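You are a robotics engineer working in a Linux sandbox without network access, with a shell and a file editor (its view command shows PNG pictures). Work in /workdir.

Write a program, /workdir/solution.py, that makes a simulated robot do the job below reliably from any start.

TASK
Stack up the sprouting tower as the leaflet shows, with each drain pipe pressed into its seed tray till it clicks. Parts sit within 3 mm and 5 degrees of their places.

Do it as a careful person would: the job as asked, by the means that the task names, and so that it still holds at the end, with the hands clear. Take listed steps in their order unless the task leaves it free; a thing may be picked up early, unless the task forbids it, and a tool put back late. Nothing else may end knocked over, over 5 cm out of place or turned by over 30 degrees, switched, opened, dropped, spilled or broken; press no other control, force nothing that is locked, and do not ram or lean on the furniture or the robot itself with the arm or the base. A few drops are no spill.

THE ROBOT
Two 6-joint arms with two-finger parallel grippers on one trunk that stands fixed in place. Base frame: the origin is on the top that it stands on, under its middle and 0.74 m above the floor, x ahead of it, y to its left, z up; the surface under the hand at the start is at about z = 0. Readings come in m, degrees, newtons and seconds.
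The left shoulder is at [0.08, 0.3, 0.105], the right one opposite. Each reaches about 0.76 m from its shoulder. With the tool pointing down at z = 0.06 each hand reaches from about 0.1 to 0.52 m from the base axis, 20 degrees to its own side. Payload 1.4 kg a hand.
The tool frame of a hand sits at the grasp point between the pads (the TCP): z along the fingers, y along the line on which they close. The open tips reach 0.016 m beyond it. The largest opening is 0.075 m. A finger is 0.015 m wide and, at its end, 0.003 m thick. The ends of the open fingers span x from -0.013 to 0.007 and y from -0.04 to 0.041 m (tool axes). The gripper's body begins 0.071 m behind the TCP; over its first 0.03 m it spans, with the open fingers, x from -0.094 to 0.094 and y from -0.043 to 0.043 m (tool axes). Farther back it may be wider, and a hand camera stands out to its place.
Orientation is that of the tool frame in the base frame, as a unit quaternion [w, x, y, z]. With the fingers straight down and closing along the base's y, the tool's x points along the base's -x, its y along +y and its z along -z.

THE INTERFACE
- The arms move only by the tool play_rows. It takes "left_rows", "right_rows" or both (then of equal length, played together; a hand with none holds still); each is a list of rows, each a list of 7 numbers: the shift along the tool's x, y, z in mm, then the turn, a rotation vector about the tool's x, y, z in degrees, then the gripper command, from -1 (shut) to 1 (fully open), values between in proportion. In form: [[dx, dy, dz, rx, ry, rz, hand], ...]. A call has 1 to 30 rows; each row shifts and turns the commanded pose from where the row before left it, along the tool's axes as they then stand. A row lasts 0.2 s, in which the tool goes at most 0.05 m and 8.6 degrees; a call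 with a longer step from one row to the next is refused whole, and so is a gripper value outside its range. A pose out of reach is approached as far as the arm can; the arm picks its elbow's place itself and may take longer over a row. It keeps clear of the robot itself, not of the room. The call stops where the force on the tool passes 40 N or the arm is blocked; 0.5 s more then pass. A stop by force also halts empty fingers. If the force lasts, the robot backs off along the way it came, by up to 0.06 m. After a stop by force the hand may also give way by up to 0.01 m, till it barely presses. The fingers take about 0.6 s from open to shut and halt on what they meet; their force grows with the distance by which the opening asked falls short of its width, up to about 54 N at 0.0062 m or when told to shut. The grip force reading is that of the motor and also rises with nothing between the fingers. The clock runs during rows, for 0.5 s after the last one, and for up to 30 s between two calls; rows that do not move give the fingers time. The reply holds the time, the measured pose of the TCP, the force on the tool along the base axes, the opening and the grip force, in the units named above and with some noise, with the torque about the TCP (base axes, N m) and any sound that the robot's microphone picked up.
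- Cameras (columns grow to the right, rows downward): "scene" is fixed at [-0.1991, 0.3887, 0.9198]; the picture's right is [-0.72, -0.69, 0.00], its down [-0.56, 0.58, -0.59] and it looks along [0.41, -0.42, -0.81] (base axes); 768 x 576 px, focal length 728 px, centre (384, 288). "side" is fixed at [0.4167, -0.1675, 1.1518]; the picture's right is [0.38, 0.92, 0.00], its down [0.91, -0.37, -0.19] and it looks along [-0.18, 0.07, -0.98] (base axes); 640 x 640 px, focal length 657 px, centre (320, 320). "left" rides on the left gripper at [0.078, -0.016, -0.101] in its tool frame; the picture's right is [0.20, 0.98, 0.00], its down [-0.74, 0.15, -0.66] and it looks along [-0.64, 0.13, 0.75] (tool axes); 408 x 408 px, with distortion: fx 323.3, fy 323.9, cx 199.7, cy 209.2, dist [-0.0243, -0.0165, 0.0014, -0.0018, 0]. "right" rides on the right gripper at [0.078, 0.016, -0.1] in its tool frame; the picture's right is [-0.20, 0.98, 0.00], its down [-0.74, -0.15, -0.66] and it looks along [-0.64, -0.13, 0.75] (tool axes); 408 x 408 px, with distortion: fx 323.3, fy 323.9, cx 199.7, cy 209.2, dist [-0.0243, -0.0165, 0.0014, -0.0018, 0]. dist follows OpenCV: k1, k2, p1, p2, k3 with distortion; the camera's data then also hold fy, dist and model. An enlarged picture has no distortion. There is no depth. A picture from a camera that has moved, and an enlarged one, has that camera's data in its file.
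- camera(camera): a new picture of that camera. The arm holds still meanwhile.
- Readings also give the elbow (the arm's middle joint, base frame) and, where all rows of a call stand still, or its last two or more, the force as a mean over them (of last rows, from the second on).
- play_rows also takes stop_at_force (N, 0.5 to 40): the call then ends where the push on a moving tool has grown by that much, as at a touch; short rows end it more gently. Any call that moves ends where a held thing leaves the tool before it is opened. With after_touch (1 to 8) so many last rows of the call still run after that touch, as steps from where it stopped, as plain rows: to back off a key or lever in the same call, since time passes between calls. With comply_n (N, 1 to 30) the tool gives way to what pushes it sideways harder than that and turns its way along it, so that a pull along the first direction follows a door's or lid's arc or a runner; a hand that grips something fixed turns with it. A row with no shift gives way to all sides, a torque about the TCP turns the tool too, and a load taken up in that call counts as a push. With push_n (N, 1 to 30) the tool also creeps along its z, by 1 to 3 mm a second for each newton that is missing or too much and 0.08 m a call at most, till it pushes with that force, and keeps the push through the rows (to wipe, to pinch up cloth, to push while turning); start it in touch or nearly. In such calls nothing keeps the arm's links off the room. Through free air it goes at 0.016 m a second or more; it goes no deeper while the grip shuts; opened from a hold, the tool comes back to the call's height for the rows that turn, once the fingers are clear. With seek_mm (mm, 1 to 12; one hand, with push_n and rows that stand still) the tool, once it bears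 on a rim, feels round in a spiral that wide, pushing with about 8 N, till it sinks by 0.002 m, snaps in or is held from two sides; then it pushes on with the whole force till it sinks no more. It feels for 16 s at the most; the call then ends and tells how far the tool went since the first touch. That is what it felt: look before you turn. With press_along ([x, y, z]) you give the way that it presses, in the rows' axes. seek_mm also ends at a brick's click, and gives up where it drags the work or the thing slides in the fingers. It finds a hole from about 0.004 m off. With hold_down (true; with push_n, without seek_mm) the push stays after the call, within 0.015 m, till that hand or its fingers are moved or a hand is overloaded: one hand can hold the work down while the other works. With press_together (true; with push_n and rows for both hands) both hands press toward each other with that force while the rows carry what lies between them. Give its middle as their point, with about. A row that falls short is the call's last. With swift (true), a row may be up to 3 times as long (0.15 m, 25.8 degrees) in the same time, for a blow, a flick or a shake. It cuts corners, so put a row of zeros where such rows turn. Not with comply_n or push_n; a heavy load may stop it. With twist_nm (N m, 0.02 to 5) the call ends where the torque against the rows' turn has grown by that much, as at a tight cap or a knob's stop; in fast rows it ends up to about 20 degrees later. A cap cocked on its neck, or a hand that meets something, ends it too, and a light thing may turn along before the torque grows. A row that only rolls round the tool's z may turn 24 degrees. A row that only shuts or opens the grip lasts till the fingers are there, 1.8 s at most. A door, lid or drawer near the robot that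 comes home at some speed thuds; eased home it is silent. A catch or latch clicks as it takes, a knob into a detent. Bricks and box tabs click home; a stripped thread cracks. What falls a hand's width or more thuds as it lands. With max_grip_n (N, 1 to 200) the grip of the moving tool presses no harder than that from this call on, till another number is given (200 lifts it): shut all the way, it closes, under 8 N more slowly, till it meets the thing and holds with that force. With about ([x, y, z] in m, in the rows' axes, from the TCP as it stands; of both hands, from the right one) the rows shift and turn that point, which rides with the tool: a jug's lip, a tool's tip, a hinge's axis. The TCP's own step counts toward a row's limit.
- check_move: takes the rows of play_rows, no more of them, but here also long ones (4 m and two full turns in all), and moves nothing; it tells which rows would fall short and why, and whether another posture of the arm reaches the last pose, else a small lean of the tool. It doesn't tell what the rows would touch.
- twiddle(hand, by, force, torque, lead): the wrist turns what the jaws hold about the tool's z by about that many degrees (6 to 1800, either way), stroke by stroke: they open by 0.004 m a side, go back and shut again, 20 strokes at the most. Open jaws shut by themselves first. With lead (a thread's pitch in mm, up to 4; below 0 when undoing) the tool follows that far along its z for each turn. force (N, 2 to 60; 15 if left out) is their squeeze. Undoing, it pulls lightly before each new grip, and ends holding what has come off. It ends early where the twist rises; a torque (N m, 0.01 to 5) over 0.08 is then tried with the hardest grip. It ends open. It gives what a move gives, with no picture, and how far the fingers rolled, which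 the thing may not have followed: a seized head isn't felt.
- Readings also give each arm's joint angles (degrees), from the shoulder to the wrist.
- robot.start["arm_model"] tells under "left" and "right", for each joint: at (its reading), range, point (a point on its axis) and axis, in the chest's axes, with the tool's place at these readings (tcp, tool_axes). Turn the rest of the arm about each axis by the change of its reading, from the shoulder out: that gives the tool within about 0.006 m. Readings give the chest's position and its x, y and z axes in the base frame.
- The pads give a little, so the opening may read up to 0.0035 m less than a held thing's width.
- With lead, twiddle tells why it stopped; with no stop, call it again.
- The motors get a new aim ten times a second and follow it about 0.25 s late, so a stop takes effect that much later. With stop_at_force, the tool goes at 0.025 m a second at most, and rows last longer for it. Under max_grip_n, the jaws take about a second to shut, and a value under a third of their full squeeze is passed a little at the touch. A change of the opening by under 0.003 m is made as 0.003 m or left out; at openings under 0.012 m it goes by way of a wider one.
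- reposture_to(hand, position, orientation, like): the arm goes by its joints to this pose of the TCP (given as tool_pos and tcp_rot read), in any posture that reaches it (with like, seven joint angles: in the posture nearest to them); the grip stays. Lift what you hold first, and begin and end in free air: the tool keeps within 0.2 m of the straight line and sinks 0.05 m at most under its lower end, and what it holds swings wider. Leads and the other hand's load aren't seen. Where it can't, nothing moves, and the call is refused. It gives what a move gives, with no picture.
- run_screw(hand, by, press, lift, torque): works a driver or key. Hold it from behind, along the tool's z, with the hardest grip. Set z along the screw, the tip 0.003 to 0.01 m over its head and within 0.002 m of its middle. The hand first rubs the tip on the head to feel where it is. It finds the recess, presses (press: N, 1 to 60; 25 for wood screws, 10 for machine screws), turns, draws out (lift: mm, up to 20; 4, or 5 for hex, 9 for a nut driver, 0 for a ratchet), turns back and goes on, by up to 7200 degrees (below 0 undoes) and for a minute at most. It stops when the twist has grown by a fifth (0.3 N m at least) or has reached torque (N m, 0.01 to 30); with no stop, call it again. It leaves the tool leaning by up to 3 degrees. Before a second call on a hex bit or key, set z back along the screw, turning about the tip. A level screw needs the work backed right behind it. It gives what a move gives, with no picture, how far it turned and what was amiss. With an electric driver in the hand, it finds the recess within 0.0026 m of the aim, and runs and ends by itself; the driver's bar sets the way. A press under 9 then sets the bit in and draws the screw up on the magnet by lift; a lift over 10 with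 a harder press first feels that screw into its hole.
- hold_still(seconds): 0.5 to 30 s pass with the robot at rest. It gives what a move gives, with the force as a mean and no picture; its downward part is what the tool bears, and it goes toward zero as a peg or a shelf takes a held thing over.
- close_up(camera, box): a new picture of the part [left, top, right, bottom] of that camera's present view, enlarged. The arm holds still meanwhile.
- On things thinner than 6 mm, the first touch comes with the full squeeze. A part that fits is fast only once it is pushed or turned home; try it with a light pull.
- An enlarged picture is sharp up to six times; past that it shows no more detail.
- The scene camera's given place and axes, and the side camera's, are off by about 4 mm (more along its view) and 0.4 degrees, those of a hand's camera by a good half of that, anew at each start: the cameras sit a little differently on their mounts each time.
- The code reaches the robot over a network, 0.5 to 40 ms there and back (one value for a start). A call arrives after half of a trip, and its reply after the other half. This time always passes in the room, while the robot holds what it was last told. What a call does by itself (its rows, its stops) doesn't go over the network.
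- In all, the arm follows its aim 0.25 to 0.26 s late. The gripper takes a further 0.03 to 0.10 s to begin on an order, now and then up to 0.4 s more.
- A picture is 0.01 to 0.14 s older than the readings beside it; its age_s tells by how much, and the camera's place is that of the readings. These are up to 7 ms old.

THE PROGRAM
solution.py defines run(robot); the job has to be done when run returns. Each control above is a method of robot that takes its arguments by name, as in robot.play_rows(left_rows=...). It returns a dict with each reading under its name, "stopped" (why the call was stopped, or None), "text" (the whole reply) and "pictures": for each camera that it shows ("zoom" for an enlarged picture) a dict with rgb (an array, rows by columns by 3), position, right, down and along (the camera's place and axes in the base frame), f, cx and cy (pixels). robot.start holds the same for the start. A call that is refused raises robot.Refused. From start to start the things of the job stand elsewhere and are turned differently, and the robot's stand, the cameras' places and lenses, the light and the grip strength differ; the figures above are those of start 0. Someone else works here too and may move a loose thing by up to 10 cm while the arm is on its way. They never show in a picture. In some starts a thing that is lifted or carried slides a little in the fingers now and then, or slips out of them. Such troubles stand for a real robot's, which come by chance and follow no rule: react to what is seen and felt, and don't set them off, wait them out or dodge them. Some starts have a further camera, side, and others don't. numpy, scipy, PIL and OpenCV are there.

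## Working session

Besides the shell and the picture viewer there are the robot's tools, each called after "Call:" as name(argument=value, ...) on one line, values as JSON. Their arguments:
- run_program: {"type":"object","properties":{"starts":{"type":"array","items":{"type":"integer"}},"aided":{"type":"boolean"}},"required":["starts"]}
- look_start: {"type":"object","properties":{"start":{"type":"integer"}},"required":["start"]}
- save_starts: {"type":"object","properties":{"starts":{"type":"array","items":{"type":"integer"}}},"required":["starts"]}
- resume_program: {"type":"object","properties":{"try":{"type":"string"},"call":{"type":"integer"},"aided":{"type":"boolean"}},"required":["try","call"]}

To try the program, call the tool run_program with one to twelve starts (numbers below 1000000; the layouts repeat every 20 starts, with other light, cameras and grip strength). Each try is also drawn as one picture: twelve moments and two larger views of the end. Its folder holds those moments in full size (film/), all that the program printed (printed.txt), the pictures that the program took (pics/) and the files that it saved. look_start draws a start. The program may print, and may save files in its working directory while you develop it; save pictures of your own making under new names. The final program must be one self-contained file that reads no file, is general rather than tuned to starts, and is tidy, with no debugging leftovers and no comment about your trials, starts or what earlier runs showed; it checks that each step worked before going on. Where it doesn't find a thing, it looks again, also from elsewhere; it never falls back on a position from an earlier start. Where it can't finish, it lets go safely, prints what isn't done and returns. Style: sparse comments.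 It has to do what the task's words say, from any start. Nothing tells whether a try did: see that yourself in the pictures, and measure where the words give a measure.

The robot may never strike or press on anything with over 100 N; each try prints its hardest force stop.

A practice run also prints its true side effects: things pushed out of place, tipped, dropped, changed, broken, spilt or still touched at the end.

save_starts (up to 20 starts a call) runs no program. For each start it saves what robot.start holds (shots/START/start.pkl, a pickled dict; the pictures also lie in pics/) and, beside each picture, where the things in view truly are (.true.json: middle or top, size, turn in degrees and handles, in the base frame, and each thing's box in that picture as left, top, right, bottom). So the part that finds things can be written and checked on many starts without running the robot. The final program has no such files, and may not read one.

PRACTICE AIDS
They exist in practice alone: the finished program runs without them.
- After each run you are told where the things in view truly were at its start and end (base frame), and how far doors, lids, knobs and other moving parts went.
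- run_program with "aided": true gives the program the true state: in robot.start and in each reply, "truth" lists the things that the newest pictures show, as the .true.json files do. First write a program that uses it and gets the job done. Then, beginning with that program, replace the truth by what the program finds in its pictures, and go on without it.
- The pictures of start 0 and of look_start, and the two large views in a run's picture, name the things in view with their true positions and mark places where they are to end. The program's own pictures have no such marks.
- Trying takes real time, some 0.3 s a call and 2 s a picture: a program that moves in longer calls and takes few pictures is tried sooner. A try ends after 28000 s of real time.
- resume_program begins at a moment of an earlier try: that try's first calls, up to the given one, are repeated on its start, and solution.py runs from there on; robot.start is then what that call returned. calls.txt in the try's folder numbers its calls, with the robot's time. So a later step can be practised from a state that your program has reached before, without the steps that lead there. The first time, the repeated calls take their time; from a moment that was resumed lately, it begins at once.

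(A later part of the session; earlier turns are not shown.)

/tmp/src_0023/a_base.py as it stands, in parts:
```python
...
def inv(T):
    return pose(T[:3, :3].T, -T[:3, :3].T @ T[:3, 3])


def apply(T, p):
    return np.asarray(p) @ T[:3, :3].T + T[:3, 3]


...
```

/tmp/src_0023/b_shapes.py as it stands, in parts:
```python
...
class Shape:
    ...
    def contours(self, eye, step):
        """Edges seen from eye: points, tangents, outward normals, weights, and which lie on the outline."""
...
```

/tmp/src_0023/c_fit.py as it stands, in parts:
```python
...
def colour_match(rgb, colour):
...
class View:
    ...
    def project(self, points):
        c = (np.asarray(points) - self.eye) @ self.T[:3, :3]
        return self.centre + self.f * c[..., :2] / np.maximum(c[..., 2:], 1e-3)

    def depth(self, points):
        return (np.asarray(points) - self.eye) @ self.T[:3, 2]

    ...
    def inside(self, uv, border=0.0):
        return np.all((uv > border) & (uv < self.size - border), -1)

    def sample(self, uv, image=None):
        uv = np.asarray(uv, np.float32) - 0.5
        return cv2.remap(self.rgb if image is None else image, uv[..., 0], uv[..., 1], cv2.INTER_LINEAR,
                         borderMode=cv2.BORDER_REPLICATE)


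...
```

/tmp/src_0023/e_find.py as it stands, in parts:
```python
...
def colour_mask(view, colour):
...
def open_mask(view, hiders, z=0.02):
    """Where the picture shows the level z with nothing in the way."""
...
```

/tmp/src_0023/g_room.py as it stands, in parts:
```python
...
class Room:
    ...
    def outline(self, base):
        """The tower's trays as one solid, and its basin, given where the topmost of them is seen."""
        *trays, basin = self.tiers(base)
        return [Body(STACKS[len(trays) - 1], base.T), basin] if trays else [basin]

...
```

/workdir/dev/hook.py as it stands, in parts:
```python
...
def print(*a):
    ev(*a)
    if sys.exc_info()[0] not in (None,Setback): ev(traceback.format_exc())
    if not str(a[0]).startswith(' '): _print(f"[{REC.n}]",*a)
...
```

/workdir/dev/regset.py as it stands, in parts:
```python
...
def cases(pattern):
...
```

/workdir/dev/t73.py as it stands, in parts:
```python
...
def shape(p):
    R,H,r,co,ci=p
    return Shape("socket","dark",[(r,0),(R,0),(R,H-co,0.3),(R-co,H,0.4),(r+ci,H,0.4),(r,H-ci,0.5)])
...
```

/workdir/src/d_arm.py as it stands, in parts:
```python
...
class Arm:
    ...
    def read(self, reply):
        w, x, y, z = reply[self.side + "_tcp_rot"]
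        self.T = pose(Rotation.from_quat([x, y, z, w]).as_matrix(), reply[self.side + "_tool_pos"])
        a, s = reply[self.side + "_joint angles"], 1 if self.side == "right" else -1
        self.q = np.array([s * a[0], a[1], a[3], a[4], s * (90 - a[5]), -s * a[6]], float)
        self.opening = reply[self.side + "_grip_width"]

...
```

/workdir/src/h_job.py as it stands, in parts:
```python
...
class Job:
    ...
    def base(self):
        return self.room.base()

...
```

```bash
cd /workdir && cat src/c_fit.py && cat src/d_arm.py
```

```text
# ---------------------------------------------------------------- fitting shapes to pictures

def ramp(x, low, high):
    return np.clip((x - low) / (high - low), 0.0, 1.0)


def colour_match(rgb, colour):
    r, g, b = rgb[..., 0], rgb[..., 1], rgb[..., 2]
    top = np.maximum(np.maximum(r, g), b) + 6.0
    if colour == "red":
        return ramp((r - np.maximum(g, b)) / top, 0.33, 0.5)
    if colour == "white":
        return ramp((top - 6.0 - np.minimum(np.minimum(r, g), b)) / top, 0.38, 0.26)
    return ramp((g - np.maximum(r, b)) / top, 0.06, 0.16)


class View:
    """A picture without distortion, from a camera at T."""

    def __init__(self, picture, T, hiders=()):
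        self.rgb = np.ascontiguousarray(picture["rgb"], np.float32)
        self.T, self.eye, self.hiders = T, T[:3, 3], list(hiders)
        self.f, self.centre = float(picture["f"]), np.array([picture["cx"], picture["cy"]], float)
        self.size = np.array(self.rgb.shape[1::-1], float)

    def project(self, points):
        c = (np.asarray(points) - self.eye) @ self.T[:3, :3]
        return self.centre + self.f * c[..., :2] / np.maximum(c[..., 2:], 1e-3)

    def depth(self, points):
        return (np.asarray(points) - self.eye) @ self.T[:3, 2]

    def ray(self, uv):
        xy = (np.asarray(uv, float) - self.centre) / self.f
        return np.concatenate([xy, np.ones_like(xy[..., :1])], -1) @ self.T[:3, :3].T

    def on_level(self, uv, z):
        d = self.ray(uv)
        return self.eye + d * (z - self.eye[2]) / np.minimum(d[..., 2:], -1e-3)

    def inside(self, uv, border=0.0):
        return np.all((uv > border) & (uv < self.size - border), -1)

    def sample(self, uv, image=None):
        uv = np.asarray(uv, np.float32) - 0.5
        return cv2.remap(self.rgb if image is None else image, uv[..., 0], uv[..., 1], cv2.INTER_LINEAR,
                         borderMode=cv2.BORDER_REPLICATE)


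class Edges:
    """A body's visible edges in some views, and the picture edges that lie across each of them."""

    def __init__(self, body, views, others, reach, count, plain=False):
        others = others(body) if callable(others) else others
        self.join([self.gather(body, v, others, reach, count, plain) for v in views])

    def join(self, rows):
        rows = [r for r in rows if r is not None]
        self.n = 0
        if rows:
            self.uv, self.normal, self.J, self.weight, self.outer, self.at, self.strength = map(np.concatenate, zip(*rows))
            self.n = len(self.uv)

    @staticmethod
    def gather(body, view, others, reach, count, plain):
        shape, R = body.shape, body.T[:3, :3]
        depth = view.depth(body.middle)
        if depth < 0.02:
            return None
        span = min(shape.extent, 0.6 * view.size.max() * depth / view.f)
        step = max(span * 16 / count, 2.5 * depth / view.f)
        P, _, out, weight, outer = shape.contours(apply(inv(body.T), view.eye), step)
        P, out = apply(body.T, P), out @ R.T
        uv = view.project(P)
        keep = view.inside(uv, 4) & (view.depth(P) > 0.02)
        for other in list(others) + view.hiders:
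            if keep.any():
                hit = other.first_hit(view.eye, P[keep] + out[keep] * 2e-4)
                if isinstance(other, Body) and other.shape.colour[-5:] == shape.colour[-5:]:
                    outer[keep] &= np.isinf(hit)
                keep[keep] = hit > 0.997
        if keep.sum() < 3:
            return None
        P, out, uv, weight, outer = P[keep], out[keep], uv[keep], weight[keep], outer[keep]
        normal = out @ view.T[:3, :2]
        size = np.linalg.norm(normal, axis=1)[:, None]
        normal /= size
        move = out * view.f / (view.depth(P)[:, None] * size)
        J = np.c_[move, np.cross(P - body.middle, move) @ R[:, :2]]

        offsets = np.arange(-reach - 4, reach + 5)
        line = uv[:, None] + normal[:, None] * offsets[None, :, None]
        along = normal[:, None, ::-1] * [1.3, -1.3]
        strip = (view.sample(line) + view.sample(line + along) + view.sample(line - along)) / 3
        ahead, behind = 0.6 * strip[:, 4:-2] + 0.4 * strip[:, 5:-1], 0.6 * strip[:, 2:-4] + 0.4 * strip[:, 1:-5]
        rise = np.linalg.norm(ahead - behind, axis=2)
        level = (ahead + behind).mean(2) / 2 + 40.0
        left, mid, right = rise[:, :-2], rise[:, 1:-1], rise[:, 2:]
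        peak = (mid > left) & (mid >= right) & view.inside(line[:, 4:-4], 2)
        at = offsets[4:-4] + np.clip(0.5 * (left - right) / np.minimum(left - 2 * mid + right, -1e-6), -0.5, 0.5)
        contrast = (mid / level[:, 1:-1]) ** 2
        strength = peak * contrast / (contrast + 0.09 ** 2)
        if not plain:
            inner, beyond = (strip[:, 1:-7] + strip[:, 2:-6]) / 2, (strip[:, 7:-1] + strip[:, 8:]) / 2
            own, there = colour_match(inner, shape.colour), colour_match(beyond, shape.colour)
            if shape.colour == "white":
                there = there * ramp(beyond.mean(2) / (inner.mean(2) + 1), 0.7, 0.95)
            strength *= (0.15 + 0.85 * own) * np.where(outer[:, None], 1 - 0.6 * there, 0.3 + 0.7 * colour_match(beyond, shape.colour))
        best = np.argsort(-strength, 1)[:, :min(10, 2 + reach // 3)]
        return uv, normal, J, weight, outer, np.take_along_axis(at, best, 1), np.take_along_axis(strength, best, 1)

    def search(self, root, offset, reach, rng):
        """The shifts that fit best, by annealed sampling; root is a square root of the prior's covariance."""
        grid = np.arange(-reach - 1, reach + 1.1, 0.5)
        A = self.J @ root
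        spread, V = np.linalg.eigh(A.T @ A / self.n)
        spread = np.sqrt(np.maximum(spread, 1e-12))
        centre = np.linalg.solve(root, -offset)
        seeds, blur = np.zeros((1, len(root))), reach / 2.2
        while blur > 0.7:
            tries = np.repeat(seeds, 1200 // len(seeds), 0)
            tries = np.vstack([seeds, tries + (rng.standard_normal(tries.shape) * np.minimum(1.0, 0.8 * blur / spread)) @ V.T])
            blur /= 1.7
            table = (self.strength[:, :, None] * np.exp(-0.5 * ((grid - self.at[:, :, None]) / max(blur, 0.8)) ** 2)).max(1)
            table = (table * self.weight[:, None]).astype(np.float32)
            index = np.clip(((tries @ A.T - grid[0]) * 2 + 0.5).astype(np.int32), 0, len(grid) - 1)
            score = table.ravel()[index + np.arange(self.n) * len(grid)].sum(1) / self.weight.sum()
            score -= 0.004 * ((tries - centre) ** 2).sum(1)
            seeds = tries[np.argsort(-score)[:24]]
        chosen = [seeds[0]]
        for s in seeds:
            if len(chosen) < 4 and all(np.abs(A @ (s - c)).mean() > 1.0 for c in chosen):
                chosen.append(s)
        return [root @ s for s in chosen]

    def polish(self, x, information, offset):
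        for blur in (1.6, 1.2, 1.0, 0.8, 0.8, 0.8):
            gap = self.at - (self.J @ x)[:, None]
            like = self.strength * np.exp(-0.5 * (gap / blur) ** 2)
            k = like.argmax(1)[:, None]
            gap, like = np.take_along_axis(gap, k, 1)[:, 0], np.take_along_axis(like, k, 1)[:, 0]
            w = like * self.weight / 1.5 ** 2
            H = self.J.T @ (self.J * w[:, None]) + information
            x = x + np.linalg.solve(H, self.J.T @ (w * gap) - information @ (x + offset))
        return (like * self.weight).sum() / self.weight.sum(), x, H


def nudged(body, x):
    R = Rotation.from_rotvec(body.T[:3, :2] @ x[3:]).as_matrix() @ body.T[:3, :3]
    return Body(body.shape, pose(R, body.middle + x[:3] - R @ body.shape.middle))


def fit(guess, views, shift, tilt, others=(), plain=False, count=260):
    """Lay a body on the pictures, starting from a guess that is off by about shift (m) and tilt (degrees).

    Either may be a matrix whose columns are the errors to expect. A plain fit goes by edges of any colour.
    The others may hide the body; a function gives them if they move with it.
    The result carries score (the share of its edges that were found), seen (their number) and doubt (m).
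    """
    rng, prior = np.random.default_rng(0), np.zeros((5, 5))
    shift, tilt = np.dot(np.eye(3), shift), np.radians(np.dot(guess.T[:3, :2].T, tilt))
    prior[:3, :3], prior[3:, 3:] = shift @ shift.T, tilt @ tilt.T
    information, root = np.linalg.inv(prior), np.linalg.cholesky(prior)
    scale = max(v.f / max(v.depth(guess.middle), 0.05) for v in views)
    error = np.linalg.norm(shift, 2) + 0.6 * guess.shape.extent * np.linalg.norm(tilt, 2)
    reach = int(np.clip(2.2 * error * scale, 5, 60))
    body, offset = Body(guess.shape, guess.T), np.zeros(5)
    body.score, body.seen, body.support, body.doubt = 0.0, 0, 0.0, 1.0
    for reach in (reach, max(5, reach // 3), 4, 3):
        edges = Edges(body, views, others, reach, count, plain)
        if edges.n < 12:
            body.score = 0.0
            break
        starts = edges.search(root, offset, reach, rng) if reach > 4 else [np.zeros(5)]
        results = [edges.polish(x, information, offset) for x in starts]
        score, x, H = max(results, key=lambda r: r[0] - 0.004 * (r[1] + offset) @ information @ (r[1] + offset))
        body, offset = nudged(body, x), offset + x
        body.score, body.seen, body.support = score, edges.n, (score - 0.3) * edges.weight.sum()
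        body.covariance = np.linalg.inv(H)
        body.doubt = math.sqrt(np.linalg.eigvalsh(body.covariance[:3, :3])[-1])
    return body


class StackEdges(Edges):
    """The edges of several bodies; each has a matrix that gives its share of a common motion."""

    def __init__(self, bodies, shares, views, others, reach):
        rows = [(self.gather(b, v, [o for o in bodies + others if o is not b], reach, 220, True), share)
                for b, share in zip(bodies, shares) for v in views]
        self.join([(*r[:2], r[2] @ share, *r[3:]) for r, share in rows if r is not None])


def fit_stack(bodies, views, others):
    """Fit bodies that stand on one another, the topmost first: they keep their heights, and each has a little play.

    Gives the bodies and the support for them.
    """
    R, shares = bodies[0].T[:3, :2], []
    for k, body in enumerate(bodies):
        share = np.eye(5, 3 + 2 * len(bodies))
        share[:3, 3:5] = np.cross(R.T, body.middle - bodies[0].middle).T
        share[:3, 5:5 + 2 * k] = np.tile(R, k)
        shares.append(share)
    root = np.diag([0.002] * 3 + [math.radians(1)] * 2 + [0.0008] * (2 * len(bodies) - 2))
    information, offset, rng = np.linalg.inv(root @ root), np.zeros(len(root)), np.random.default_rng(0)
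    for reach in (9, 4, 3):
        edges = StackEdges(bodies, shares, views, others(bodies[0]), reach)
        if edges.n < 12:
            return bodies, 0.0
        starts = edges.search(root, offset, reach, rng) if reach > 4 else [0 * offset]
        score, x, _ = max((edges.polish(x, information, offset) for x in starts), key=lambda r: r[0])
        bodies, offset = [nudged(b, share @ x) for b, share in zip(bodies, shares)], offset + x
    return bodies, (score - 0.3) * edges.weight.sum()


def track(body, views, shift, tilt, others=()):
    """A fit from a good guess. Glossy rims take on the colours round them, so colour doesn't count here."""
    return fit(body, views, shift, tilt, others, True)


def likeliest(fits):
    return max(fits, key=lambda b: b.support)


def ranged(body, view, shares, shift, tilt, others=()):
    """The likeliest of the fits that start from several distances, each farther by a share of the guessed one."""
    return likeliest(track(body.moved(translation(d)), [view], shift, tilt, others) for d in np.outer(shares, body.middle - view.eye))


def slide(view, bodies, others=()):
    """The turn of the camera, of up to 8 degrees, that lays the bodies' outlines on the borders of their colours."""
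    scale, score = view.f / view.depth(bodies[0].middle), 0.0
    turns = np.dstack(np.meshgrid(*[np.linspace(-0.14, 0.14, 41)] * 2)).reshape(-1, 2)
    for body in bodies:
        edges = Edges(body, [view], [b for b in [*bodies, *others] if b is not body], 3, 260)
        if edges.n and edges.outer.any():
            mask = cv2.GaussianBlur(colour_match(view.rgb, body.shape.colour), (0, 0), 0.003 * scale)
            uv, step = edges.uv[edges.outer] + view.f * turns[:, None], 0.004 * scale * edges.normal[edges.outer]
            score += (view.sample(uv - step, mask) - view.sample(uv + step, mask)).sum(1)
    u, v = turns[np.argmax(score * np.exp(-0.5 * (turns ** 2).sum(1) / 0.16 ** 2))]
    at = view.project(bodies[0].middle)
    R = turn_onto(view.ray(at), view.ray(at + view.f * np.array([u, v])))
    return pose(R, view.eye - R @ view.eye)


def refind(body, view, others=(), bulk=None):
    """A fit from a rough guess, first by the colour of the bulk that the body is part of.

    An inner rim may pass for the outer one, so other distances are tried too.
    """
    rough = [fit(Body(bulk or body.shape, body.T), [view], leeway(0.005, view.T[:3, :2] * s), 4, others) for s in (0.004, 0.012)]
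    seen = Body(body.shape, likeliest(fit(b, [view], 0.003, 2, others) for b in rough).T)
    return ranged(seen, view, (0, -0.013, 0.013, -0.026, 0.026, -0.05), 0.0015, 2, others)


def scan(view, body, span, count=6):
    """Fits of a body that may be off by `span` across the line of sight, from where the edges run most like its own."""
    image = cv2.GaussianBlur(view.rgb, (0, 0), 1.2)
    gx, gy = (cv2.Sobel(image, cv2.CV_32F, *d, scale=0.5) for d in ((1, 0), (0, 1)))
    field = np.dstack([(gx * gx - gy * gy).sum(2), (2 * gx * gy).sum(2)])
    field /= ((gx * gx + gy * gy).sum(2) + (0.1 * (image.mean(2) + 40)) ** 2)[..., None]
    ray, found = body.middle - view.eye, []
    field = cv2.GaussianBlur(field, (0, 0), 0.0005 * view.f / view.depth(body.middle))
    shifts = np.dstack(np.meshgrid(*[np.linspace(-span / 3, span / 3, 29)] * 2)).reshape(-1, 2)
    for x, y, farther in itertools.product((-1, 0, 1), (-1, 0, 1), (-0.1, 0, 0.1)):
        guess = body.moved(translation(view.T[:3, :2] @ [x, y] * span * 2 / 3 + ray * farther))
        edges = Edges(guess, [view], (), 3, 160, True)
        if edges.n > 20:
            nx, ny = edges.normal.T
            seen = view.sample(edges.uv + shifts[:, None] * view.f / view.depth(guess.middle), field)
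            score = (seen * np.c_[nx * nx - ny * ny, 2 * nx * ny]).sum(2) @ edges.weight / math.sqrt(edges.weight.sum())
            found += [(score[k], guess.moved(translation(view.T[:3, :2] @ shifts[k]))) for k in np.argsort(-score)[:40]]
    chosen = []
    for _, guess in sorted(found, key=lambda f: -f[0]):
        if len(chosen) < count and all(angle(guess.middle - view.eye, c.middle - view.eye) > 1.2 for c in chosen):
            chosen.append(guess)
    fits = [track(track(guess, [view], leeway(0.001, unit(ray) * 0.006), 5), [view], 0.001, 2) for guess in chosen]
    return sorted(fits, key=lambda b: -b.support)


# ---------------------------------------------------------------- one arm

OPEN = 0.075
STICTION = np.array([0.3, 0.7, 1.0, 0.9, 0.7, 0.8])
SAG = np.array([0.0, 0.6, 2.0, 0.6, 0.0, 0.0])  # how much more it may take to raise a joint
JITTER = np.array([0.12, 0.18, 0.18, 0.12, 0.1, 0.1])
LAG = np.array([0.0, 0.0, 0.0, 0.44, 0.44, 0.44])
JOINT_SETS = [[j for j in range(6) if k >> j & 1] for k in range(1, 64)]


class Setback(Exception):
    """A step went wrong in a way that a fresh look and another try may put right."""


def friction(side, q):
    """How far below and above each joint its aim must usually lie for it to slip; that grows with the weight it bears."""
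    T, joints = forward(side, q)
    wrist, tool = (np.array([joints[3], T[:3, 3]]) - arm_base(side)) @ heading(q[0])
    band = np.array([-STICTION, STICTION])
    band[:, 1] += np.array([-3.6, 1.7]) * max(wrist - 0.13, 0)
    band[0, 3] -= 3 * max(tool - wrist - 0.04, 0)
    return band


def between(A, B, s):
    turn = from_rotvec(rotvec(A[:3, :3].T @ B[:3, :3]) * s)
    return pose(A[:3, :3] @ turn, A[:3, 3] + (B[:3, 3] - A[:3, 3]) * s)


def shifted(T, d):
    return pose(T[:3, :3], T[:3, 3] + d)


def swung(side, T, point, shift):
    """The pose T, shifted, and tipped about a point of the tool by as much as leaves the elbow as it was."""
    q, goal = inverse(side, T)[0], shifted(T, shift)
    pivot, most = apply(goal, point), 300 * np.linalg.norm(shift)

    def tipped(deg):
        R = rot(heading(q[0] + 90), deg)
        return pose(R, pivot - R @ pivot) @ goal

    a, b = (inverse(side, tipped(deg))[0][2] - q[2] for deg in (0, 1))
    return tipped(np.clip(a / (a - b or 1), -most, most))


def steps_between(A, B, shift, turn):
    return max(np.linalg.norm(B[:3, 3] - A[:3, 3]) / shift, np.linalg.norm(rotvec(A[:3, :3].T @ B[:3, :3])) / turn)


def line(A, B, shift=0.012, turn=3.0):
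    n = max(1, math.ceil(steps_between(A, B, shift, turn)))
    return [between(A, B, (i + 1) / n) for i in range(n)]


def camera_pose(picture):
    axes = np.array([picture["right"], picture["down"], picture["along"]], float).T
    return pose(Rotation.from_matrix(axes).as_matrix(), picture["position"])


class Link:
    """The line to the robot. An arm at rest creeps a little, so every reply is read for both arms."""

    def __init__(self, robot):
        self.robot, self.start, self.arms, self.clicked = robot, robot.start, [], False

    def call(self, control, **arguments):
        try:
            reply = getattr(self.robot, control)(**arguments)
        except self.robot.Refused as refusal:
            raise Setback(f"{control} was refused: {refusal}")
        self.clicked |= any(sound in str(reply.get("heard")) for sound in ("snap", "click"))
        if control != "close_up":
            for arm in self.arms:
                arm.read(reply)
        return reply


class Camera:
    """offset is how far things appear in it from where the room's map has them."""

    def __init__(self, link, name):
        picture = link.start["pictures"][name]
        self.link, self.name, self.offset = link, name, np.zeros(3)
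        self.lens = {k: picture[k] for k in ("f", "cx", "cy", "rgb")}
        self.T = camera_pose(picture)

    def picture(self, points):
        """A picture of the part of the view that shows these points, or of all of it."""
        view = View(self.lens, self.T)
        low, high = np.zeros(2), view.size
        if points is not None:
            uv = view.project(points)
            half = np.clip(((uv.max(0) - uv.min(0)) / view.size).max() / 2, 1 / 12, 1 / 2) * view.size
            middle = np.clip((uv.max(0) + uv.min(0)) / 2, half, view.size - half)
            low, high = middle - half, middle + half
        return self.link.call("close_up", camera=self.name, box=[int(round(v)) for v in (*low, *high)])["pictures"]["zoom"]

    def look(self, points=None, hiders=()):
        return View(self.picture(points), self.T, hiders)


class Arm:
    """Moves one arm in spite of its joints' friction: each joint is aimed past its goal by what it takes to slip.

    held is the part in the fingers, in the tool's frame, and goes counts the tries made with it;
    exit is the shift that takes the hand out of a tight place.
    """

    def __init__(self, link, side):
        self.link, self.side, self.camera = link, side, Camera(link, side)
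        self.read(link.start)
        link.arms.append(self)
        self.aim, self.grip = self.T, 1.0
        self.mount = inv(self.T) @ self.camera.T
        self.bias = np.zeros((2, 6))
        self.offset, self.tower_offset, self.blind = np.zeros(3), None, 0.005
        self.hold = self.held = self.exit = None
        self.goes = 0

    def read(self, reply):
        w, x, y, z = reply[self.side + "_tcp_rot"]
        self.T = pose(Rotation.from_quat([x, y, z, w]).as_matrix(), reply[self.side + "_tool_pos"])
        a, s = reply[self.side + "_joint angles"], 1 if self.side == "right" else -1
        self.q = np.array([s * a[0], a[1], a[3], a[4], s * (90 - a[5]), -s * a[6]], float)
        self.opening = reply[self.side + "_grip_width"]

    def sync(self):
        """Make the aim known again, by setting it to where the tool is."""
        x, y, z, w = map(float, Rotation.from_matrix(self.T[:3, :3]).as_quat())
        self.aim = self.T
        with contextlib.suppress(Setback):
            self.link.call("reposture_to", hand=self.side, position=self.T[:3, 3].tolist(), orientation=[w, x, y, z])

    def play(self, aims, grips=None, **options):
        rows, poses, last = [], [], self.aim
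        for i, aim in enumerate(aims):
            for T in line(last, aim, 0.048, 8.3):
                step, last = inv(last) @ T, T
                rows.append([*map(float, step[:3, 3] * 1e3), *map(float, rotvec(step[:3, :3])),
                             self.grip if grips is None else float(grips[i])])
                poses.append(T)
        self.grip = rows[-1][6]
        size = math.ceil(len(rows) / math.ceil(len(rows) / 30))
        for i in range(0, len(rows), size):
            reply = self.link.call("play_rows", **{self.side + "_rows": rows[i:i + size]}, **options)
            self.aim = poses[i:i + size][-1]
            if reply["stopped"] or "out of reach" in reply["text"]:
                self.sync()
                if reply["stopped"] or len(rows) > 3:
                    raise Setback(f"the {self.side} arm stopped: {reply['stopped'] or 'out of reach'}")

    def lead(self):
        return inverse(self.side, self.aim)[0] - self.q

    def slip(self, q=None):
        return friction(self.side, self.q if q is None else q) + self.bias

    def follow(self, path, rest=1):
        """Go through a list of joint angles, one for each row; each joint is on the point of slipping before it moves."""
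        path, lead, aims = np.array([self.q, *path]), np.clip(self.lead(), *self.slip()), []
        for k, q in enumerate(path):
            ahead = path[k:] - path[max(k - 1, 0)]
            coming = ahead[(np.abs(ahead) > 0.08).argmax(0), range(6)]
            down, up = self.slip(q)
            lead = np.where(coming > 0.08, up, np.where(coming < -0.08, down, lead))
            lag = LAG * (path[min(k + 1, len(path) - 1)] - q)
            aims.append(forward(self.side, np.clip(q + lead + lag, Q_LOW, Q_HIGH))[0])
        self.play(aims + aims[-1:] * rest)

    def sweep(self, corners):
        path = []
        for a, b in zip(corners, corners[1:]):
            n = int(np.abs((b - a) * [1, 1, 0.9, 0.8, 0.7, 0.6]).max() / 3.5) + 2
            path += [a + (b - a) * (1 - math.cos(math.pi * (k + 1) / n)) / 2 for k in range(n)]
        self.follow(path, 2)

    def glide(self, goal, shift=0.012, free=True):
        before, path = self.q, [inverse(self.side, T)[0] for T in line(self.T, goal, shift, shift * 250)]
        self.follow(path, 2)
        if free and np.abs(path[-1] - self.q).max() < 0.6:
            self.learn(before, 0.4)

    def learn(self, before, least):
        lead, usual, moved = self.lead(), friction(self.side, self.q), self.q - before
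        for j in np.flatnonzero((np.abs(moved) > least) & (moved * (lead - self.slip().mean(0)) > 0)):
            way = int(moved[j] > 0)
            self.bias[way, j] = np.clip((self.bias[way, j] + lead[j] - usual[way, j]) / 2, -0.6 - SAG[j] / 2, 0.6)

    def nudge(self, e, J):
        """A small step against the error e, by the joints that will do it most surely; J is their effect on it."""
        before, lead, slip, options = self.q, self.lead(), self.slip(), []
        for js in JOINT_SETS:
            change = np.zeros(6)
            change[js] = np.linalg.solve(J[:, js].T @ J[:, js] + 0.05 * np.eye(len(js)), J[:, js].T @ e)
            way = np.sign(change)
            slack = np.maximum(way * (np.where(way > 0, slip[1], slip[0]) - lead) - 1.3 * JITTER, 0) * np.abs(way)
            noise = (J ** 2).sum(0) * (JITTER * np.where(slack > 0.1, 1, 0.6)) ** 2
            options.append((((e - J @ change) ** 2).sum() + 0.5 * noise[js].sum() + 0.05 * change @ change, js, way * slack + 0.75 * change))
        low, high = friction(self.side, before)
        lead = np.clip(lead + min(options, key=lambda o: o[0])[2], np.minimum(low, slip[0]) - 1.2 - SAG, np.maximum(high, slip[1]) + 1.2)
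        self.play([forward(self.side, np.clip(before + lead, Q_LOW, Q_HIGH))[0]])
        self.learn(before, 0.15)

    def error(self, goal, point):
        return np.r_[apply(goal, point) - apply(self.T, point), rotvec(goal[:3, :3] @ self.T[:3, :3].T)]

    def settle(self, goal, point, tolerance, turn, tries=9):
        """Bring a point of the tool to its place at the goal."""
        W = np.eye(6) / turn
        W[:3, :3] = gauge(tolerance)
        for _ in range(tries):
            e = W @ self.error(goal, point)
            if max(np.linalg.norm(e[:3]), np.linalg.norm(e[3:])) < 1:
                return
            self.nudge(e, W @ jacobian(self.side, self.q, apply(self.T, point)))

    def creep(self, place, way, point, tolerance, turn):
        """Take a point of the tool to a place, along a line that runs that way; False if something holds it up.

        The elbow stays still, for it would set off with a jerk.
        """
        start, shift = self.T, place - apply(self.T, point)
        for left in np.linspace(shift @ way, 0, max(math.ceil(shift @ way / 0.0023), 1) + 1)[1:]:
            goal = swung(self.side, start, point, shift - way * left)
            self.settle(goal, point, tolerance, turn, 4 if left else 6)
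            if self.error(goal, point)[:3] @ way > 0.0025:
                return False
        return True

    def relax(self):
        """Take the strain off the joints, so that they stay where they are."""
        self.play(line(self.aim, forward(self.side, np.clip(self.q + self.slip().mean(0), Q_LOW, Q_HIGH))[0], 0.02, 6.0))

    def set_opening(self, opening, **options):
        self.grip = float(np.clip(2 * opening / OPEN - 1, -1, 1))
        self.play([self.aim], **options)

    def look(self, points=None, hiders=()):
        self.camera.T = self.T @ self.mount
        picture = self.camera.picture(points)
        return View(picture, self.T @ self.mount, [*hand_solids(self.T, self.opening, self.blind), *hiders])


def hull(body, margin):
    """Points round a body, for framing it in a picture."""
    a = np.linspace(0, 2 * np.pi, 12, endpoint=False)
    r, s = body.shape.radius + margin, body.shape
    return apply(body.T, [(r * math.cos(t), r * math.sin(t), z) for t in a for z in (s.low - margin, s.high + margin)])
```

```bash
cd /workdir && cat src/a_base.py && sed -n 1,214p src/b_shapes.py
```

```text
import contextlib
import functools
import itertools
import math
import numpy as np
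import cv2
from scipy.sparse.csgraph import dijkstra
from scipy.spatial import ConvexHull
from scipy.spatial.distance import cdist
from scipy.spatial.transform import Rotation

UP = np.array([0.0, 0.0, 1.0])


def unit(v):
    v = np.asarray(v, float)
    return v / max(math.sqrt(v @ v), 1e-12)


def rot(axis, deg):
    return cv2.Rodrigues(unit(axis) * math.radians(deg))[0]


def rotvec(R):
    return np.degrees(Rotation.from_matrix(R).as_rotvec())


def from_rotvec(v):
    return cv2.Rodrigues(np.radians(v))[0]


def pose(R, p):
    T = np.eye(4)
    T[:3, :3], T[:3, 3] = R, p
    return T


def translation(d):
    return pose(np.eye(3), d)


def inv(T):
    return pose(T[:3, :3].T, -T[:3, :3].T @ T[:3, 3])


def apply(T, p):
    return np.asarray(p) @ T[:3, :3].T + T[:3, 3]


def angle(a, b):
    return math.degrees(math.acos(max(-1.0, min(1.0, float(unit(a) @ unit(b))))))


def leeway(size, *more):
    """Errors to allow for, as columns: `size` every way, and more along the given vectors."""
    return np.column_stack([size * np.eye(3), *more])


def gauge(errors):
    """The matrix that measures a vector in units of a leeway."""
    return np.linalg.inv(np.linalg.cholesky(errors @ errors.T))


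def heading(deg):
    return np.array([math.cos(math.radians(deg)), math.sin(math.radians(deg)), 0.0])


def bearing(v):
    return math.degrees(math.atan2(v[1], v[0]))


def wrap(deg):
    return (deg + 180.0) % 360.0 - 180.0


def tool_axes(yaw, lean=0.0):
    """Fingers down with the hand facing `yaw`, then swung `lean` degrees that way."""
    return rot(UP, yaw) @ rot([0, 1, 0], -lean) @ np.diag([-1.0, 1.0, -1.0])


# ---------------------------------------------------------------- kinematics

SHOULDER_R, SHOULDER_Z, UPPER, FORE, FORE_RISE = 0.02, 0.105, 0.264, 0.245, 0.06
WRIST_DROP, WRIST_IN_TOOL = 0.074, np.array([-0.044, 0.0, -0.1663])
Q_LOW = np.array([-148.0, -88.0, 2.0, -88.0, -88.0, -118.0])
Q_HIGH = np.array([148.0, 118.0, 175.0, 88.0, 88.0, 118.0])


def arm_base(side):
    return np.array([0.06, 0.3 if side == "left" else -0.3, 0.0])


def forward(side, q):
    """The tool's pose, and the points that the links run through, for joint angles q."""
    y = [0, 1, 0]
    R = rot(UP, q[0])
    shoulder = arm_base(side) + R @ [SHOULDER_R, 0, SHOULDER_Z]
    R = R @ rot(y, q[1])
    elbow = shoulder + R @ [0, 0, UPPER]
    R = R @ rot(y, q[2] - 90)
    knee = elbow + R @ [0.05, 0, FORE_RISE]
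    wrist = elbow + R @ [FORE, 0, FORE_RISE]
    R = R @ rot(y, q[3] - 90)
    hand = wrist + R @ [0, 0, -WRIST_DROP]
    motor = hand + R @ [0.068, 0, 0]
    R = R @ rot([1, 0, 0], q[4]) @ rot(UP, q[5]) @ np.diag([-1.0, 1.0, -1.0])
    return pose(R, hand - R @ WRIST_IN_TOOL), np.array([shoulder, elbow, knee, wrist, hand, motor])


def inverse(side, T):
    """Joint angles for a tool pose, and how many degrees are left to the nearest limit."""
    R = T[:3, :3]
    w = T[:3, 3] + R @ WRIST_IN_TOOL - arm_base(side)
    q0 = math.atan2(w[1], w[0])
    c, s = math.cos(q0), math.sin(q0)
    M = np.array([[c, s, 0], [-s, c, 0], [0, 0, 1]]) @ R * [-1.0, 1.0, -1.0]
    q4 = math.asin(max(-1.0, min(1.0, -M[1, 2])))
    pitch = math.atan2(M[0, 2], M[2, 2])
    q5 = math.atan2(M[1, 0], M[1, 1])
    r = math.hypot(w[0], w[1]) + WRIST_DROP * math.sin(pitch) - SHOULDER_R
    z = w[2] + WRIST_DROP * math.cos(pitch) - SHOULDER_Z
    fore = math.hypot(FORE, FORE_RISE)
    cos_bend = (r * r + z * z - UPPER ** 2 - fore ** 2) / (2 * UPPER * fore)
    bend = math.acos(max(-1.0, min(1.0, cos_bend)))
    q1 = math.atan2(r, z) - math.atan2(fore * math.sin(bend), UPPER + fore * math.cos(bend))
    q2 = bend + math.atan2(FORE_RISE, FORE)
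    q = np.degrees([q0, q1, q2, pitch + math.pi - q1 - q2, q4, q5])
    q[3] = wrap(q[3])
    stretch = math.degrees(bend) - 22.0 if cos_bend < 1 else -22.0 - 300 * (cos_bend - 1)
    return q, min(float(np.min(np.minimum(q - Q_LOW, Q_HIGH - q))), stretch)


def jacobian(side, q, point):
    """Shift of a point that rides with the tool (m) and turn of the tool (degrees), per degree of each joint."""
    T, (shoulder, elbow, _, wrist, hand, _) = forward(side, q)
    across = heading(q[0] + 90)
    swing = rot(across, q[1] + q[2] + q[3] - 180) @ heading(q[0])
    axes = np.array([UP, across, across, across, swing, -T[:3, 2]])
    levers = point - np.array([arm_base(side), shoulder, elbow, wrist, hand, hand])
    return np.vstack([np.cross(axes, levers).T * math.pi / 180, axes.T])


# ---------------------------------------------------------------- shapes

class Shape:
    """A solid of revolution; the outline runs anticlockwise in (radius, height), in mm.

    A third number marks a corner that shows as a line on the surface, and gives its weight.
    """

    def __init__(self, name, colour, outline):
        self.name, self.colour = name, colour
        self.a = np.array([v[:2] for v in outline], float) * 1e-3
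        self.b = np.roll(self.a, -1, 0)
        self.crease = np.array([v[2] if len(v) > 2 else 0.0 for v in outline])
        d = self.b - self.a
        self.normal = np.c_[d[:, 1], -d[:, 0]] / np.linalg.norm(d, axis=1)[:, None]
        self.radius, self.low, self.high = self.a[:, 0].max(), self.a[:, 1].min(), self.a[:, 1].max()
        self.middle = np.array([0, 0, (self.low + self.high) / 2])
        self.extent = math.hypot(self.radius, (self.high - self.low) / 2)
        self.small = self.extent < 0.03
        self.flat = np.abs(d[:, 1]) < 1e-9
        self.side = ~self.flat & (self.a[:, 0] + self.b[:, 0] > 0)

    def first_hit(self, eye, points):
        """Where the rays from eye meet the solid, as a fraction of the way to the points."""
        D = points - eye
        dz = np.where(np.abs(D[:, 2]) < 1e-9, 1e-9, D[:, 2])[:, None]
        a, b = self.a[self.flat], self.b[self.flat]
        t = (a[:, 1] - eye[2]) / dz
        r = np.hypot(eye[0] + t * D[:, :1], eye[1] + t * D[:, 1:2])
        ok = (t > 0) & (r >= np.minimum(a[:, 0], b[:, 0])) & (r <= np.maximum(a[:, 0], b[:, 0]))
        best = np.where(ok, t, np.inf).min(1)
        a, b = self.a[self.side], self.b[self.side]
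        k = (b[:, 0] - a[:, 0]) / (b[:, 1] - a[:, 1])
        r0, dr = a[:, 0] + k * (eye[2] - a[:, 1]), k * dz
        qa = (D[:, :2] ** 2).sum(1)[:, None] - dr ** 2
        qa = np.where(np.abs(qa) < 1e-14, 1e-14, qa)
        qb = (D[:, :2] @ eye[:2])[:, None] - r0 * dr
        disc = qb ** 2 - qa * (eye[:2] @ eye[:2] - r0 ** 2)
        root = np.sqrt(np.maximum(disc, 0))
        for t in ((-qb - root) / qa, (-qb + root) / qa):
            z = eye[2] + t * dz
            ok = (disc > 0) & (t > 0) & (z >= np.minimum(a[:, 1], b[:, 1])) & (z <= np.maximum(a[:, 1], b[:, 1]))
            best = np.minimum(best, np.where(ok, t, np.inf).min(1))
        return best

    def distance(self, points):
        rz = np.c_[np.hypot(points[:, 0], points[:, 1]), points[:, 2]]
        real = self.flat | self.side
        a, d = self.a[real], (self.b - self.a)[real]
        gap = rz[:, None] - a
        gap = gap - d * np.clip((gap * d).sum(2) / (d * d).sum(1), 0, 1)[..., None]
        low, high = np.minimum(a[:, 1], a[:, 1] + d[:, 1]), np.maximum(a[:, 1], a[:, 1] + d[:, 1])
        wall = a[:, 0] + (rz[:, 1:] - a[:, 1]) * d[:, 0] / np.where(high > low, d[:, 1], 1)
        within = ((rz[:, 1:] >= low) & (rz[:, 1:] < high) & (wall > rz[:, :1])).sum(1) % 2
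        return np.sqrt((gap ** 2).sum(2).min(1)) * (1 - 2 * within)

    def rings(self, n=20):
        t = np.linspace(0, 2 * np.pi, n, endpoint=False)
        return np.vstack([np.c_[r * np.cos(t), r * np.sin(t), np.full(n, z)] for r, z in self.a])

    def contours(self, eye, step):
        """Edges seen from eye: points, tangents, outward normals, weights, and which lie on the outline."""
        parts = []
        for i, (r, z) in enumerate(self.a):
            n0, n1 = self.normal[i - 1], self.normal[i]
            convex = n0[0] * n1[1] - n0[1] * n1[0] > 0
            if r < 1e-4 or not (convex or self.crease[i]):
                continue
            n = max(12, int(2 * np.pi * r / step))
            phi = (np.arange(n) + 0.5) * 2 * np.pi / n
            c, s, zero = np.cos(phi), np.sin(phi), np.zeros(n)
            dr, dz = eye[0] * c + eye[1] * s - r, eye[2] - z
            f0, f1 = n0[0] * dr + n0[1] * dz > 0, n1[0] * dr + n1[1] * dz > 0
            w = np.where(f0 & f1, self.crease[i], ((f0 ^ f1) & convex) * 1.0)
            m = n0 + n1
            parts.append(np.c_[r * c, r * s, zero + z, -s, c, zero, m[0] * c, m[0] * s, zero + m[1], w, f0 ^ f1])
        rho, toward = math.hypot(eye[0], eye[1]), math.atan2(eye[1], eye[0])
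        for a, b, (nr, nz) in zip(self.a, self.b, self.normal):
            n = int(round(np.linalg.norm(b - a) / step))
            if nr < 0.3 or n == 0 or abs(a[0] * nr - nz * (eye[2] - a[1])) >= nr * rho:
                continue
            half = math.acos((a[0] * nr - nz * (eye[2] - a[1])) / (nr * rho))
            rz = a + ((np.arange(n) + 0.5) / n)[:, None] * (b - a)
            for phi in (toward - half, toward + half):
                c, s = math.cos(phi), math.sin(phi)
                rest = [-nz * c, -nz * s, nr, nr * c, nr * s, nz, 1.0, 1.0]
                parts.append(np.c_[rz[:, 0] * c, rz[:, 0] * s, rz[:, 1], np.tile(rest, (n, 1))])
        E = np.vstack(parts)
        E = E[E[:, 9] > 0]
        ray = E[:, :3] - eye
        out = np.cross(ray, E[:, 3:6])
        out *= (np.sign((out * E[:, 6:9]).sum(1)) / np.maximum(np.linalg.norm(out, axis=1), 1e-12))[:, None]
        hit = self.first_hit(eye, E[:, :3] + out * 6e-5)
        seen = hit > 1 - 6e-4 / np.linalg.norm(ray, axis=1)
        return E[seen, :3], E[seen, 3:6], out[seen], E[seen, 9], np.isinf(hit[seen]) & (E[seen, 10] > 0)


class Body:
    """A shape at a pose; the turn about its own axis has no meaning."""

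    def __init__(self, shape, T):
        self.shape, self.T, self.extent = shape, T, shape.extent

    @property
    def origin(self):
        return self.T[:3, 3]

    @property
    def axis(self):
        return self.T[:3, 2]

    @property
    def middle(self):
        return apply(self.T, self.shape.middle)

    def at(self, height):
        return self.origin + self.axis * height

    def moved(self, T):
        return Body(self.shape, T @ self.T)

    def first_hit(self, eye, points):
        back = inv(self.T)
        return self.shape.first_hit(apply(back, eye), apply(back, points))

    def distance(self, points):
        return self.shape.distance((points - self.origin) @ self.T[:3, :3])


def turn_onto(a, b):
    axis = np.cross(a, b)
    return rot(axis if np.linalg.norm(axis) > 1e-9 else np.cross(a, [0.6, 0.8, 0.01]), angle(a, b))


def body_at(shape, point, axis=UP, height=0.0):
    """A body whose axis passes through point, at that height above its origin."""
    return Body(shape, pose(turn_onto(UP, axis), np.asarray(point) - unit(axis) * height))


class Convex:
    def __init__(self, points, planes=None):
        self.points = np.asarray(points, float)
        self.planes = np.unique(ConvexHull(self.points).equations.round(6), axis=0) if planes is None else planes
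        self.middle = self.points.mean(0)
        self.extent = np.linalg.norm(self.points - self.middle, axis=1).max()

    def moved(self, T, margin=0.0):
        normals = self.planes[:, :3] @ T[:3, :3].T
        return Convex(apply(T, self.points), np.c_[normals, self.planes[:, 3] - normals @ T[:3, 3] - margin])

    def first_hit(self, eye, points):
        slope = (points - eye) @ self.planes[:, :3].T
        slope = np.where(np.abs(slope) < 1e-12, 1e-12, slope)
        t = -(self.planes[:, :3] @ eye + self.planes[:, 3]) / slope
        enter, leave = np.where(slope < 0, t, 0).max(1), np.where(slope > 0, t, np.inf).min(1)
        return np.where(enter < leave, enter, np.inf)

    def distance(self, points):
        return (points @ self.planes[:, :3].T + self.planes[:, 3]).max(1)


def box(x, y, z):
    corners = [(a, b, c) for a in x for b in y for c in z]
    return Convex(corners, np.c_[np.vstack([-np.eye(3), np.eye(3)]), [x[0], y[0], z[0], -x[1], -y[1], -z[1]]])


@functools.lru_cache(maxsize=None)
def rod(length, radius):
    rings = ((-0.9 * radius, 0.55), (-0.3 * radius, 1.08), (length + 0.3 * radius, 1.08), (length + 0.9 * radius, 0.55))
    return Convex([heading(a) * radius * r + UP * z for z, r in rings for a in range(0, 360, 45)])


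def bar(a, b, radius):
    d = np.subtract(b, a)
    return rod(round(math.sqrt(d @ d), 3), radius).moved(pose(turn_onto(UP, d), a))


# A finger in sections: z, its extent in x, and its inner and outer face in y (mm).
FINGER = np.array([(16, -5, 7, 0, 2.5), (-10, -30, 7, 0, 7), (-33, -50, 7, 0.5, 17), (-46, -76, 7, 1, 25), (-62, -94, 7, 1, 26)])
FINGER_PIECES = [Convex([(x * 1e-3, y * 1e-3, s[0] * 1e-3) for s in pair for x in s[1:3] for y in s[3:5]])
                 for pair in zip(FINGER, FINGER[1:])]
PALM = box((-0.096, 0.008), (-0.05, 0.05), (-0.09, -0.06))
MOTORS = box((-0.08, -0.008), (-0.036, 0.036), (-0.21, -0.09))
CAMERA_MOUNT = box((0.0, 0.1), (-0.03, 0.03), (-0.125, -0.095))


def hand_solids(T, opening, margin=0.0):
    sides = [T @ pose(np.diag([1.0, s, 1.0]), [0, s * opening / 2, 0]) for s in (1, -1)]
    return [piece.moved(S, margin) for S in sides for piece in FINGER_PIECES] + [PALM.moved(T, margin)]


def arm_solids(side, q, opening, margin=0.0):
    T, joints = forward(side, q)
    joints = [arm_base(side), *joints]
    links = [bar(a, b, 0.042 + margin) for a, b in zip(joints, joints[1:])]
    return links + [MOTORS.moved(T, margin), CAMERA_MOUNT.moved(T, margin)] + hand_solids(T, opening, margin)


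BASIN = Shape("basin", "white", [(0, 0), (57, 0), (60, 3), (60, 45.5, 0.2), (59.5, 46, 0.3), (56, 46, 0.2), (55, 45, 0.3),
                                 (55, 6.5, 0.1), (0, 6.5)])
TRAY_OUTLINE = [(5, 0), (51.5, 0, 0.1), (53.5, 2, 0.1), (53.5, 8), (58, 8), (58, 48, 0.4), (55.6, 48, 0.3), (55, 47.2, 0.2),
                (55, 11.7), (8.9, 11.7, 0.1), (8.9, 16, 0.4), (6.1, 16, 0.4), (5, 14.6, 0.4)]
TRAY = Shape("tray", "green", TRAY_OUTLINE)
PIPE = Shape("pipe", "white", [(0, 0), (3.4, 0, 0.4), (4.82, 1.6, 0.3), (4.82, 7, 0.2), (8.03, 7, 0.5), (8.03, 9, 0.5),
                               (6.03, 9, 0.3), (6.03, 22, 0.15), (5, 23.1, 0.3), (3.55, 23.1, 0.7), (3.55, 12), (0, 12)])
MESH = Shape("mesh", "white", [(13.7, 0), (53.5, 0, 0.2), (53.5, 5, 0.2), (17, 5), (17, 18, 0.5), (14.9, 18, 0.2), (13.7, 16.8, 0.3)])
HUB = Shape("hub", "white", [(13.7, 0), (14, 0), (17, 5), (17, 18, 0.5), (14.9, 18, 0.2), (13.7, 16.8, 0.3)])
BELL = Shape("bell", "red", [(0, 0), (0, 22), (10.7, 22), (10.7, 0.8, 0.3), (13.05, 0.8, 0.3), (13.05, 21.9, 0.3), (11.95, 25, 0.3),
                             (0, 25)])
STACKS = [Shape("stack", "green", [(5, 8 - 40 * n), (58, 8 - 40 * n), *TRAY_OUTLINE[5:]]) for n in range(3)]
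LID = Shape("lid", "dark green", [(0, 8), (50.5, 8), (50.5, 0), (52, 0, 0.1), (53.5, 2, 0.1), (53.5, 8), (58, 8, 0.2),
                                  (58, 10.5, 0.2), (12, 14.5, 0.2), (12, 30, 0.4), (10, 32, 0.4), (0, 32)])
```

```bash
cd /workdir && cat > /tmp/tune.py <<'EOF'
exec(open('/workdir/dev/regset.py').read())
import pickle,time
def outline_match(view, body, shifts, free, kind):
    P, _, out, _, outer = body.shape.contours(apply(inv(body.T), view.eye), body.extent / 5)
    P, out = apply(body.T, P[outer]) + shifts[:, None], out[outer] @ body.T[:3, :3].T * min(0.005, body.extent / 4)
    m = colour_match(view.rgb, body.shape.colour) if kind==0 else colour_mask(view, body.shape.colour)
    mask = cv2.GaussianBlur(m, (0, 0), 0.002 * view.f / max(view.depth(body.middle), 0.1))
    inner, beyond = view.project(P - out), view.project(P + out)
    seen = view.sample(inner, free) * view.inside(inner) * view.inside(beyond) * (view.depth(P) > 0.03)
    return ((view.sample(inner, mask) - view.sample(beyond, mask)) * seen).mean(1)
steps = np.linspace(-0.05, 0.05, 41)
shifts = np.dstack([*np.meshgrid(steps, steps), np.zeros((41, 41))]).reshape(-1, 3)
out=[]
for pat in ('023*','024*'):
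  for c in cases(pat):
    room,eye,view,near=c['job'].room,c['eye'],c['view'],c['part'].middle
    true=None if c['seen'] is None else (c['seen']-c['map'])
    free = open_mask(view, view.hiders);ms=[]
    for body in room.loose + (room.outline(room.base()) if room.tower else []):
        if view.depth(body.middle) > 0.05 and view.inside(view.project(body.middle), -100):
            ms.append((body.shape.name,np.linalg.norm(body.middle-near),[np.float32(outline_match(view,body,shifts,free,k)).reshape(41,41) for k in (0,1)]))
    out.append(dict(run=c['run'],n=c['n'],shape=c['shape'],true=true,prior=eye.offset.copy(),ms=ms,small=c['part'].shape.small))
pickle.dump(out,open('/tmp/tune.pkl','wb'));print(len(out))
EOF
time python3 /tmp/tune.py
```

```text
289
real	0m28.866s
user	0m28.198s
sys	0m0.755s
```

```bash
cd /workdir && cat > /tmp/tune2.py <<'EOF'
import pickle,numpy as np,cv2,itertools
np.set_printoptions(precision=0,suppress=True,linewidth=170)
D=pickle.load(open('/tmp/tune.pkl','rb'))
steps = np.linspace(-0.05, 0.05, 41)
shifts = np.dstack([*np.meshgrid(steps, steps), np.zeros((41, 41))]).reshape(-1, 3)
def solve(c,prior,k,A,B,blur,fall):
    score = -A * (np.linalg.norm(shifts - prior * [1, 1, 0], axis=1) / 0.03) ** 2 - B * (np.linalg.norm(shifts, axis=1) / 0.04) ** 2
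    for name,d,m in c['ms']:
        match = cv2.GaussianBlur(cv2.dilate(np.maximum(m[k], 0), np.ones((3, 3))), (0, 0), blur)
        score += match.ravel() / (1 + (d / fall) ** 2)
    return shifts[score.argmax()]
for k,(A,B),blur,fall in itertools.product((0,1),((0.1,0.12),(0.05,0.06),(0.03,0.06),(0.03,0.03),(0.015,0.03)),(1.5,),(0.12,0.07)):
    rng=np.random.default_rng(0);e=[];none=[]
    for c in D:
        if c['true'] is None:
            if '94' in c['run']: none.append(solve(c,c['prior'],k,A,B,blur,fall)[:2]*1e3)
            continue
        a=rng.uniform(0,6.28)
        e.append([np.linalg.norm((solve(c,p,k,A,B,blur,fall)-c['true'])[:2])*1e3 for p in (c['prior'],np.clip(c['true']+0.035*np.array([np.cos(a),np.sin(a),0]),-.035,.035))])
    e=np.array(e)
    print(k,A,B,blur,fall,np.percentile(e,[50,90,97],axis=0).T.ravel(),(e>15).sum(0),*none)
EOF
python3 /tmp/tune2.py
```

```text
0 0.1 0.12 1.5 0.12 [ 4. 10. 14.  4. 13. 20.] [ 6 25] [-8. 40.] [-8. 38.] [-10. -20.] [ 5. 18.]
0 0.1 0.12 1.5 0.07 [ 4. 10. 15.  4. 15. 22.] [ 8 28] [-8. 40.] [-8. 38.] [-10. -20.] [ 5. 18.]
0 0.05 0.06 1.5 0.12 [ 4. 11. 17.  4. 13. 20.] [14 18] [-8. 42.] [-8. 42.] [-10. -23.] [ -5. -32.]
0 0.05 0.06 1.5 0.07 [ 4. 11. 19.  4. 14. 23.] [13 24] [-8. 42.] [-8. 42.] [-10. -23.] [ -5. -32.]
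0 0.03 0.06 1.5 0.12 [ 4. 11. 17.  4. 12. 19.] [16 14] [-8. 42.] [-8. 42.] [-10. -23.] [ -5. -32.]
0 0.03 0.06 1.5 0.07 [ 4. 12. 21.  4. 13. 23.] [16 19] [-8. 42.] [-8. 42.] [-10. -23.] [ -5. -32.]
0 0.03 0.03 1.5 0.12 [ 4. 12. 22.  4. 13. 23.] [20 19] [-8. 42.] [-8. 42.] [-10. -23.] [ -5. -32.]
0 0.03 0.03 1.5 0.07 [ 4. 13. 25.  4. 15. 29.] [21 27] [-8. 42.] [-8. 42.] [-10. -23.] [ -5. -32.]
0 0.015 0.03 1.5 0.12 [ 4. 12. 25.  4. 12. 23.] [22 20] [-8. 45.] [-8. 42.] [-10. -23.] [ -5. -35.]
0 0.015 0.03 1.5 0.07 [ 4. 13. 30.  4. 14. 29.] [24 24] [-8. 45.] [-8. 42.] [-10. -23.] [ -5. -35.]
1 0.1 0.12 1.5 0.12 [ 3.  8. 11.  3.  9. 14.] [1 8] [-8. 40.] [-8. 38.] [ -8. -18.] [ 0. 15.]
1 0.1 0.12 1.5 0.07 [ 3.  8. 10.  3.  8. 14.] [2 8] [-8. 40.] [-8. 38.] [-10. -18.] [ 0. 15.]
1 0.05 0.06 1.5 0.12 [ 3.  9. 13.  3.  9. 13.] [5 6] [-8. 42.] [-8. 42.] [-10. -18.] [-10. -18.]
1 0.05 0.06 1.5 0.07 [ 3.  8. 13.  3.  9. 14.] [5 7] [-8. 42.] [-8. 42.] [-10. -18.] [-10. -18.]
1 0.03 0.06 1.5 0.12 [ 3.  9. 14.  3.  9. 13.] [7 6] [-8. 42.] [-8. 42.] [-10. -20.] [-10. -18.]
1 0.03 0.06 1.5 0.07 [ 3.  9. 13.  3.  9. 13.] [6 6] [-8. 42.] [-8. 42.] [-10. -20.] [-10. -18.]
1 0.03 0.03 1.5 0.12 [ 3. 10. 15.  3.  9. 14.] [10  8] [-8. 42.] [-8. 42.] [-10. -20.] [-10. -18.]
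1 0.03 0.03 1.5 0.07 [ 3.  9. 15.  3.  9. 15.] [9 9] [-8. 42.] [-8. 42.] [-10. -20.] [-10. -18.]
1 0.015 0.03 1.5 0.12 [ 3. 10. 15.  3. 10. 15.] [10  9] [-8. 45.] [-8. 42.] [-10. -20.] [-10. -18.]
1 0.015 0.03 1.5 0.07 [ 3.  9. 15.  3.  9. 15.] [10  9] [-8. 45.] [-8. 42.] [-10. -20.] [-10. -18.]
```

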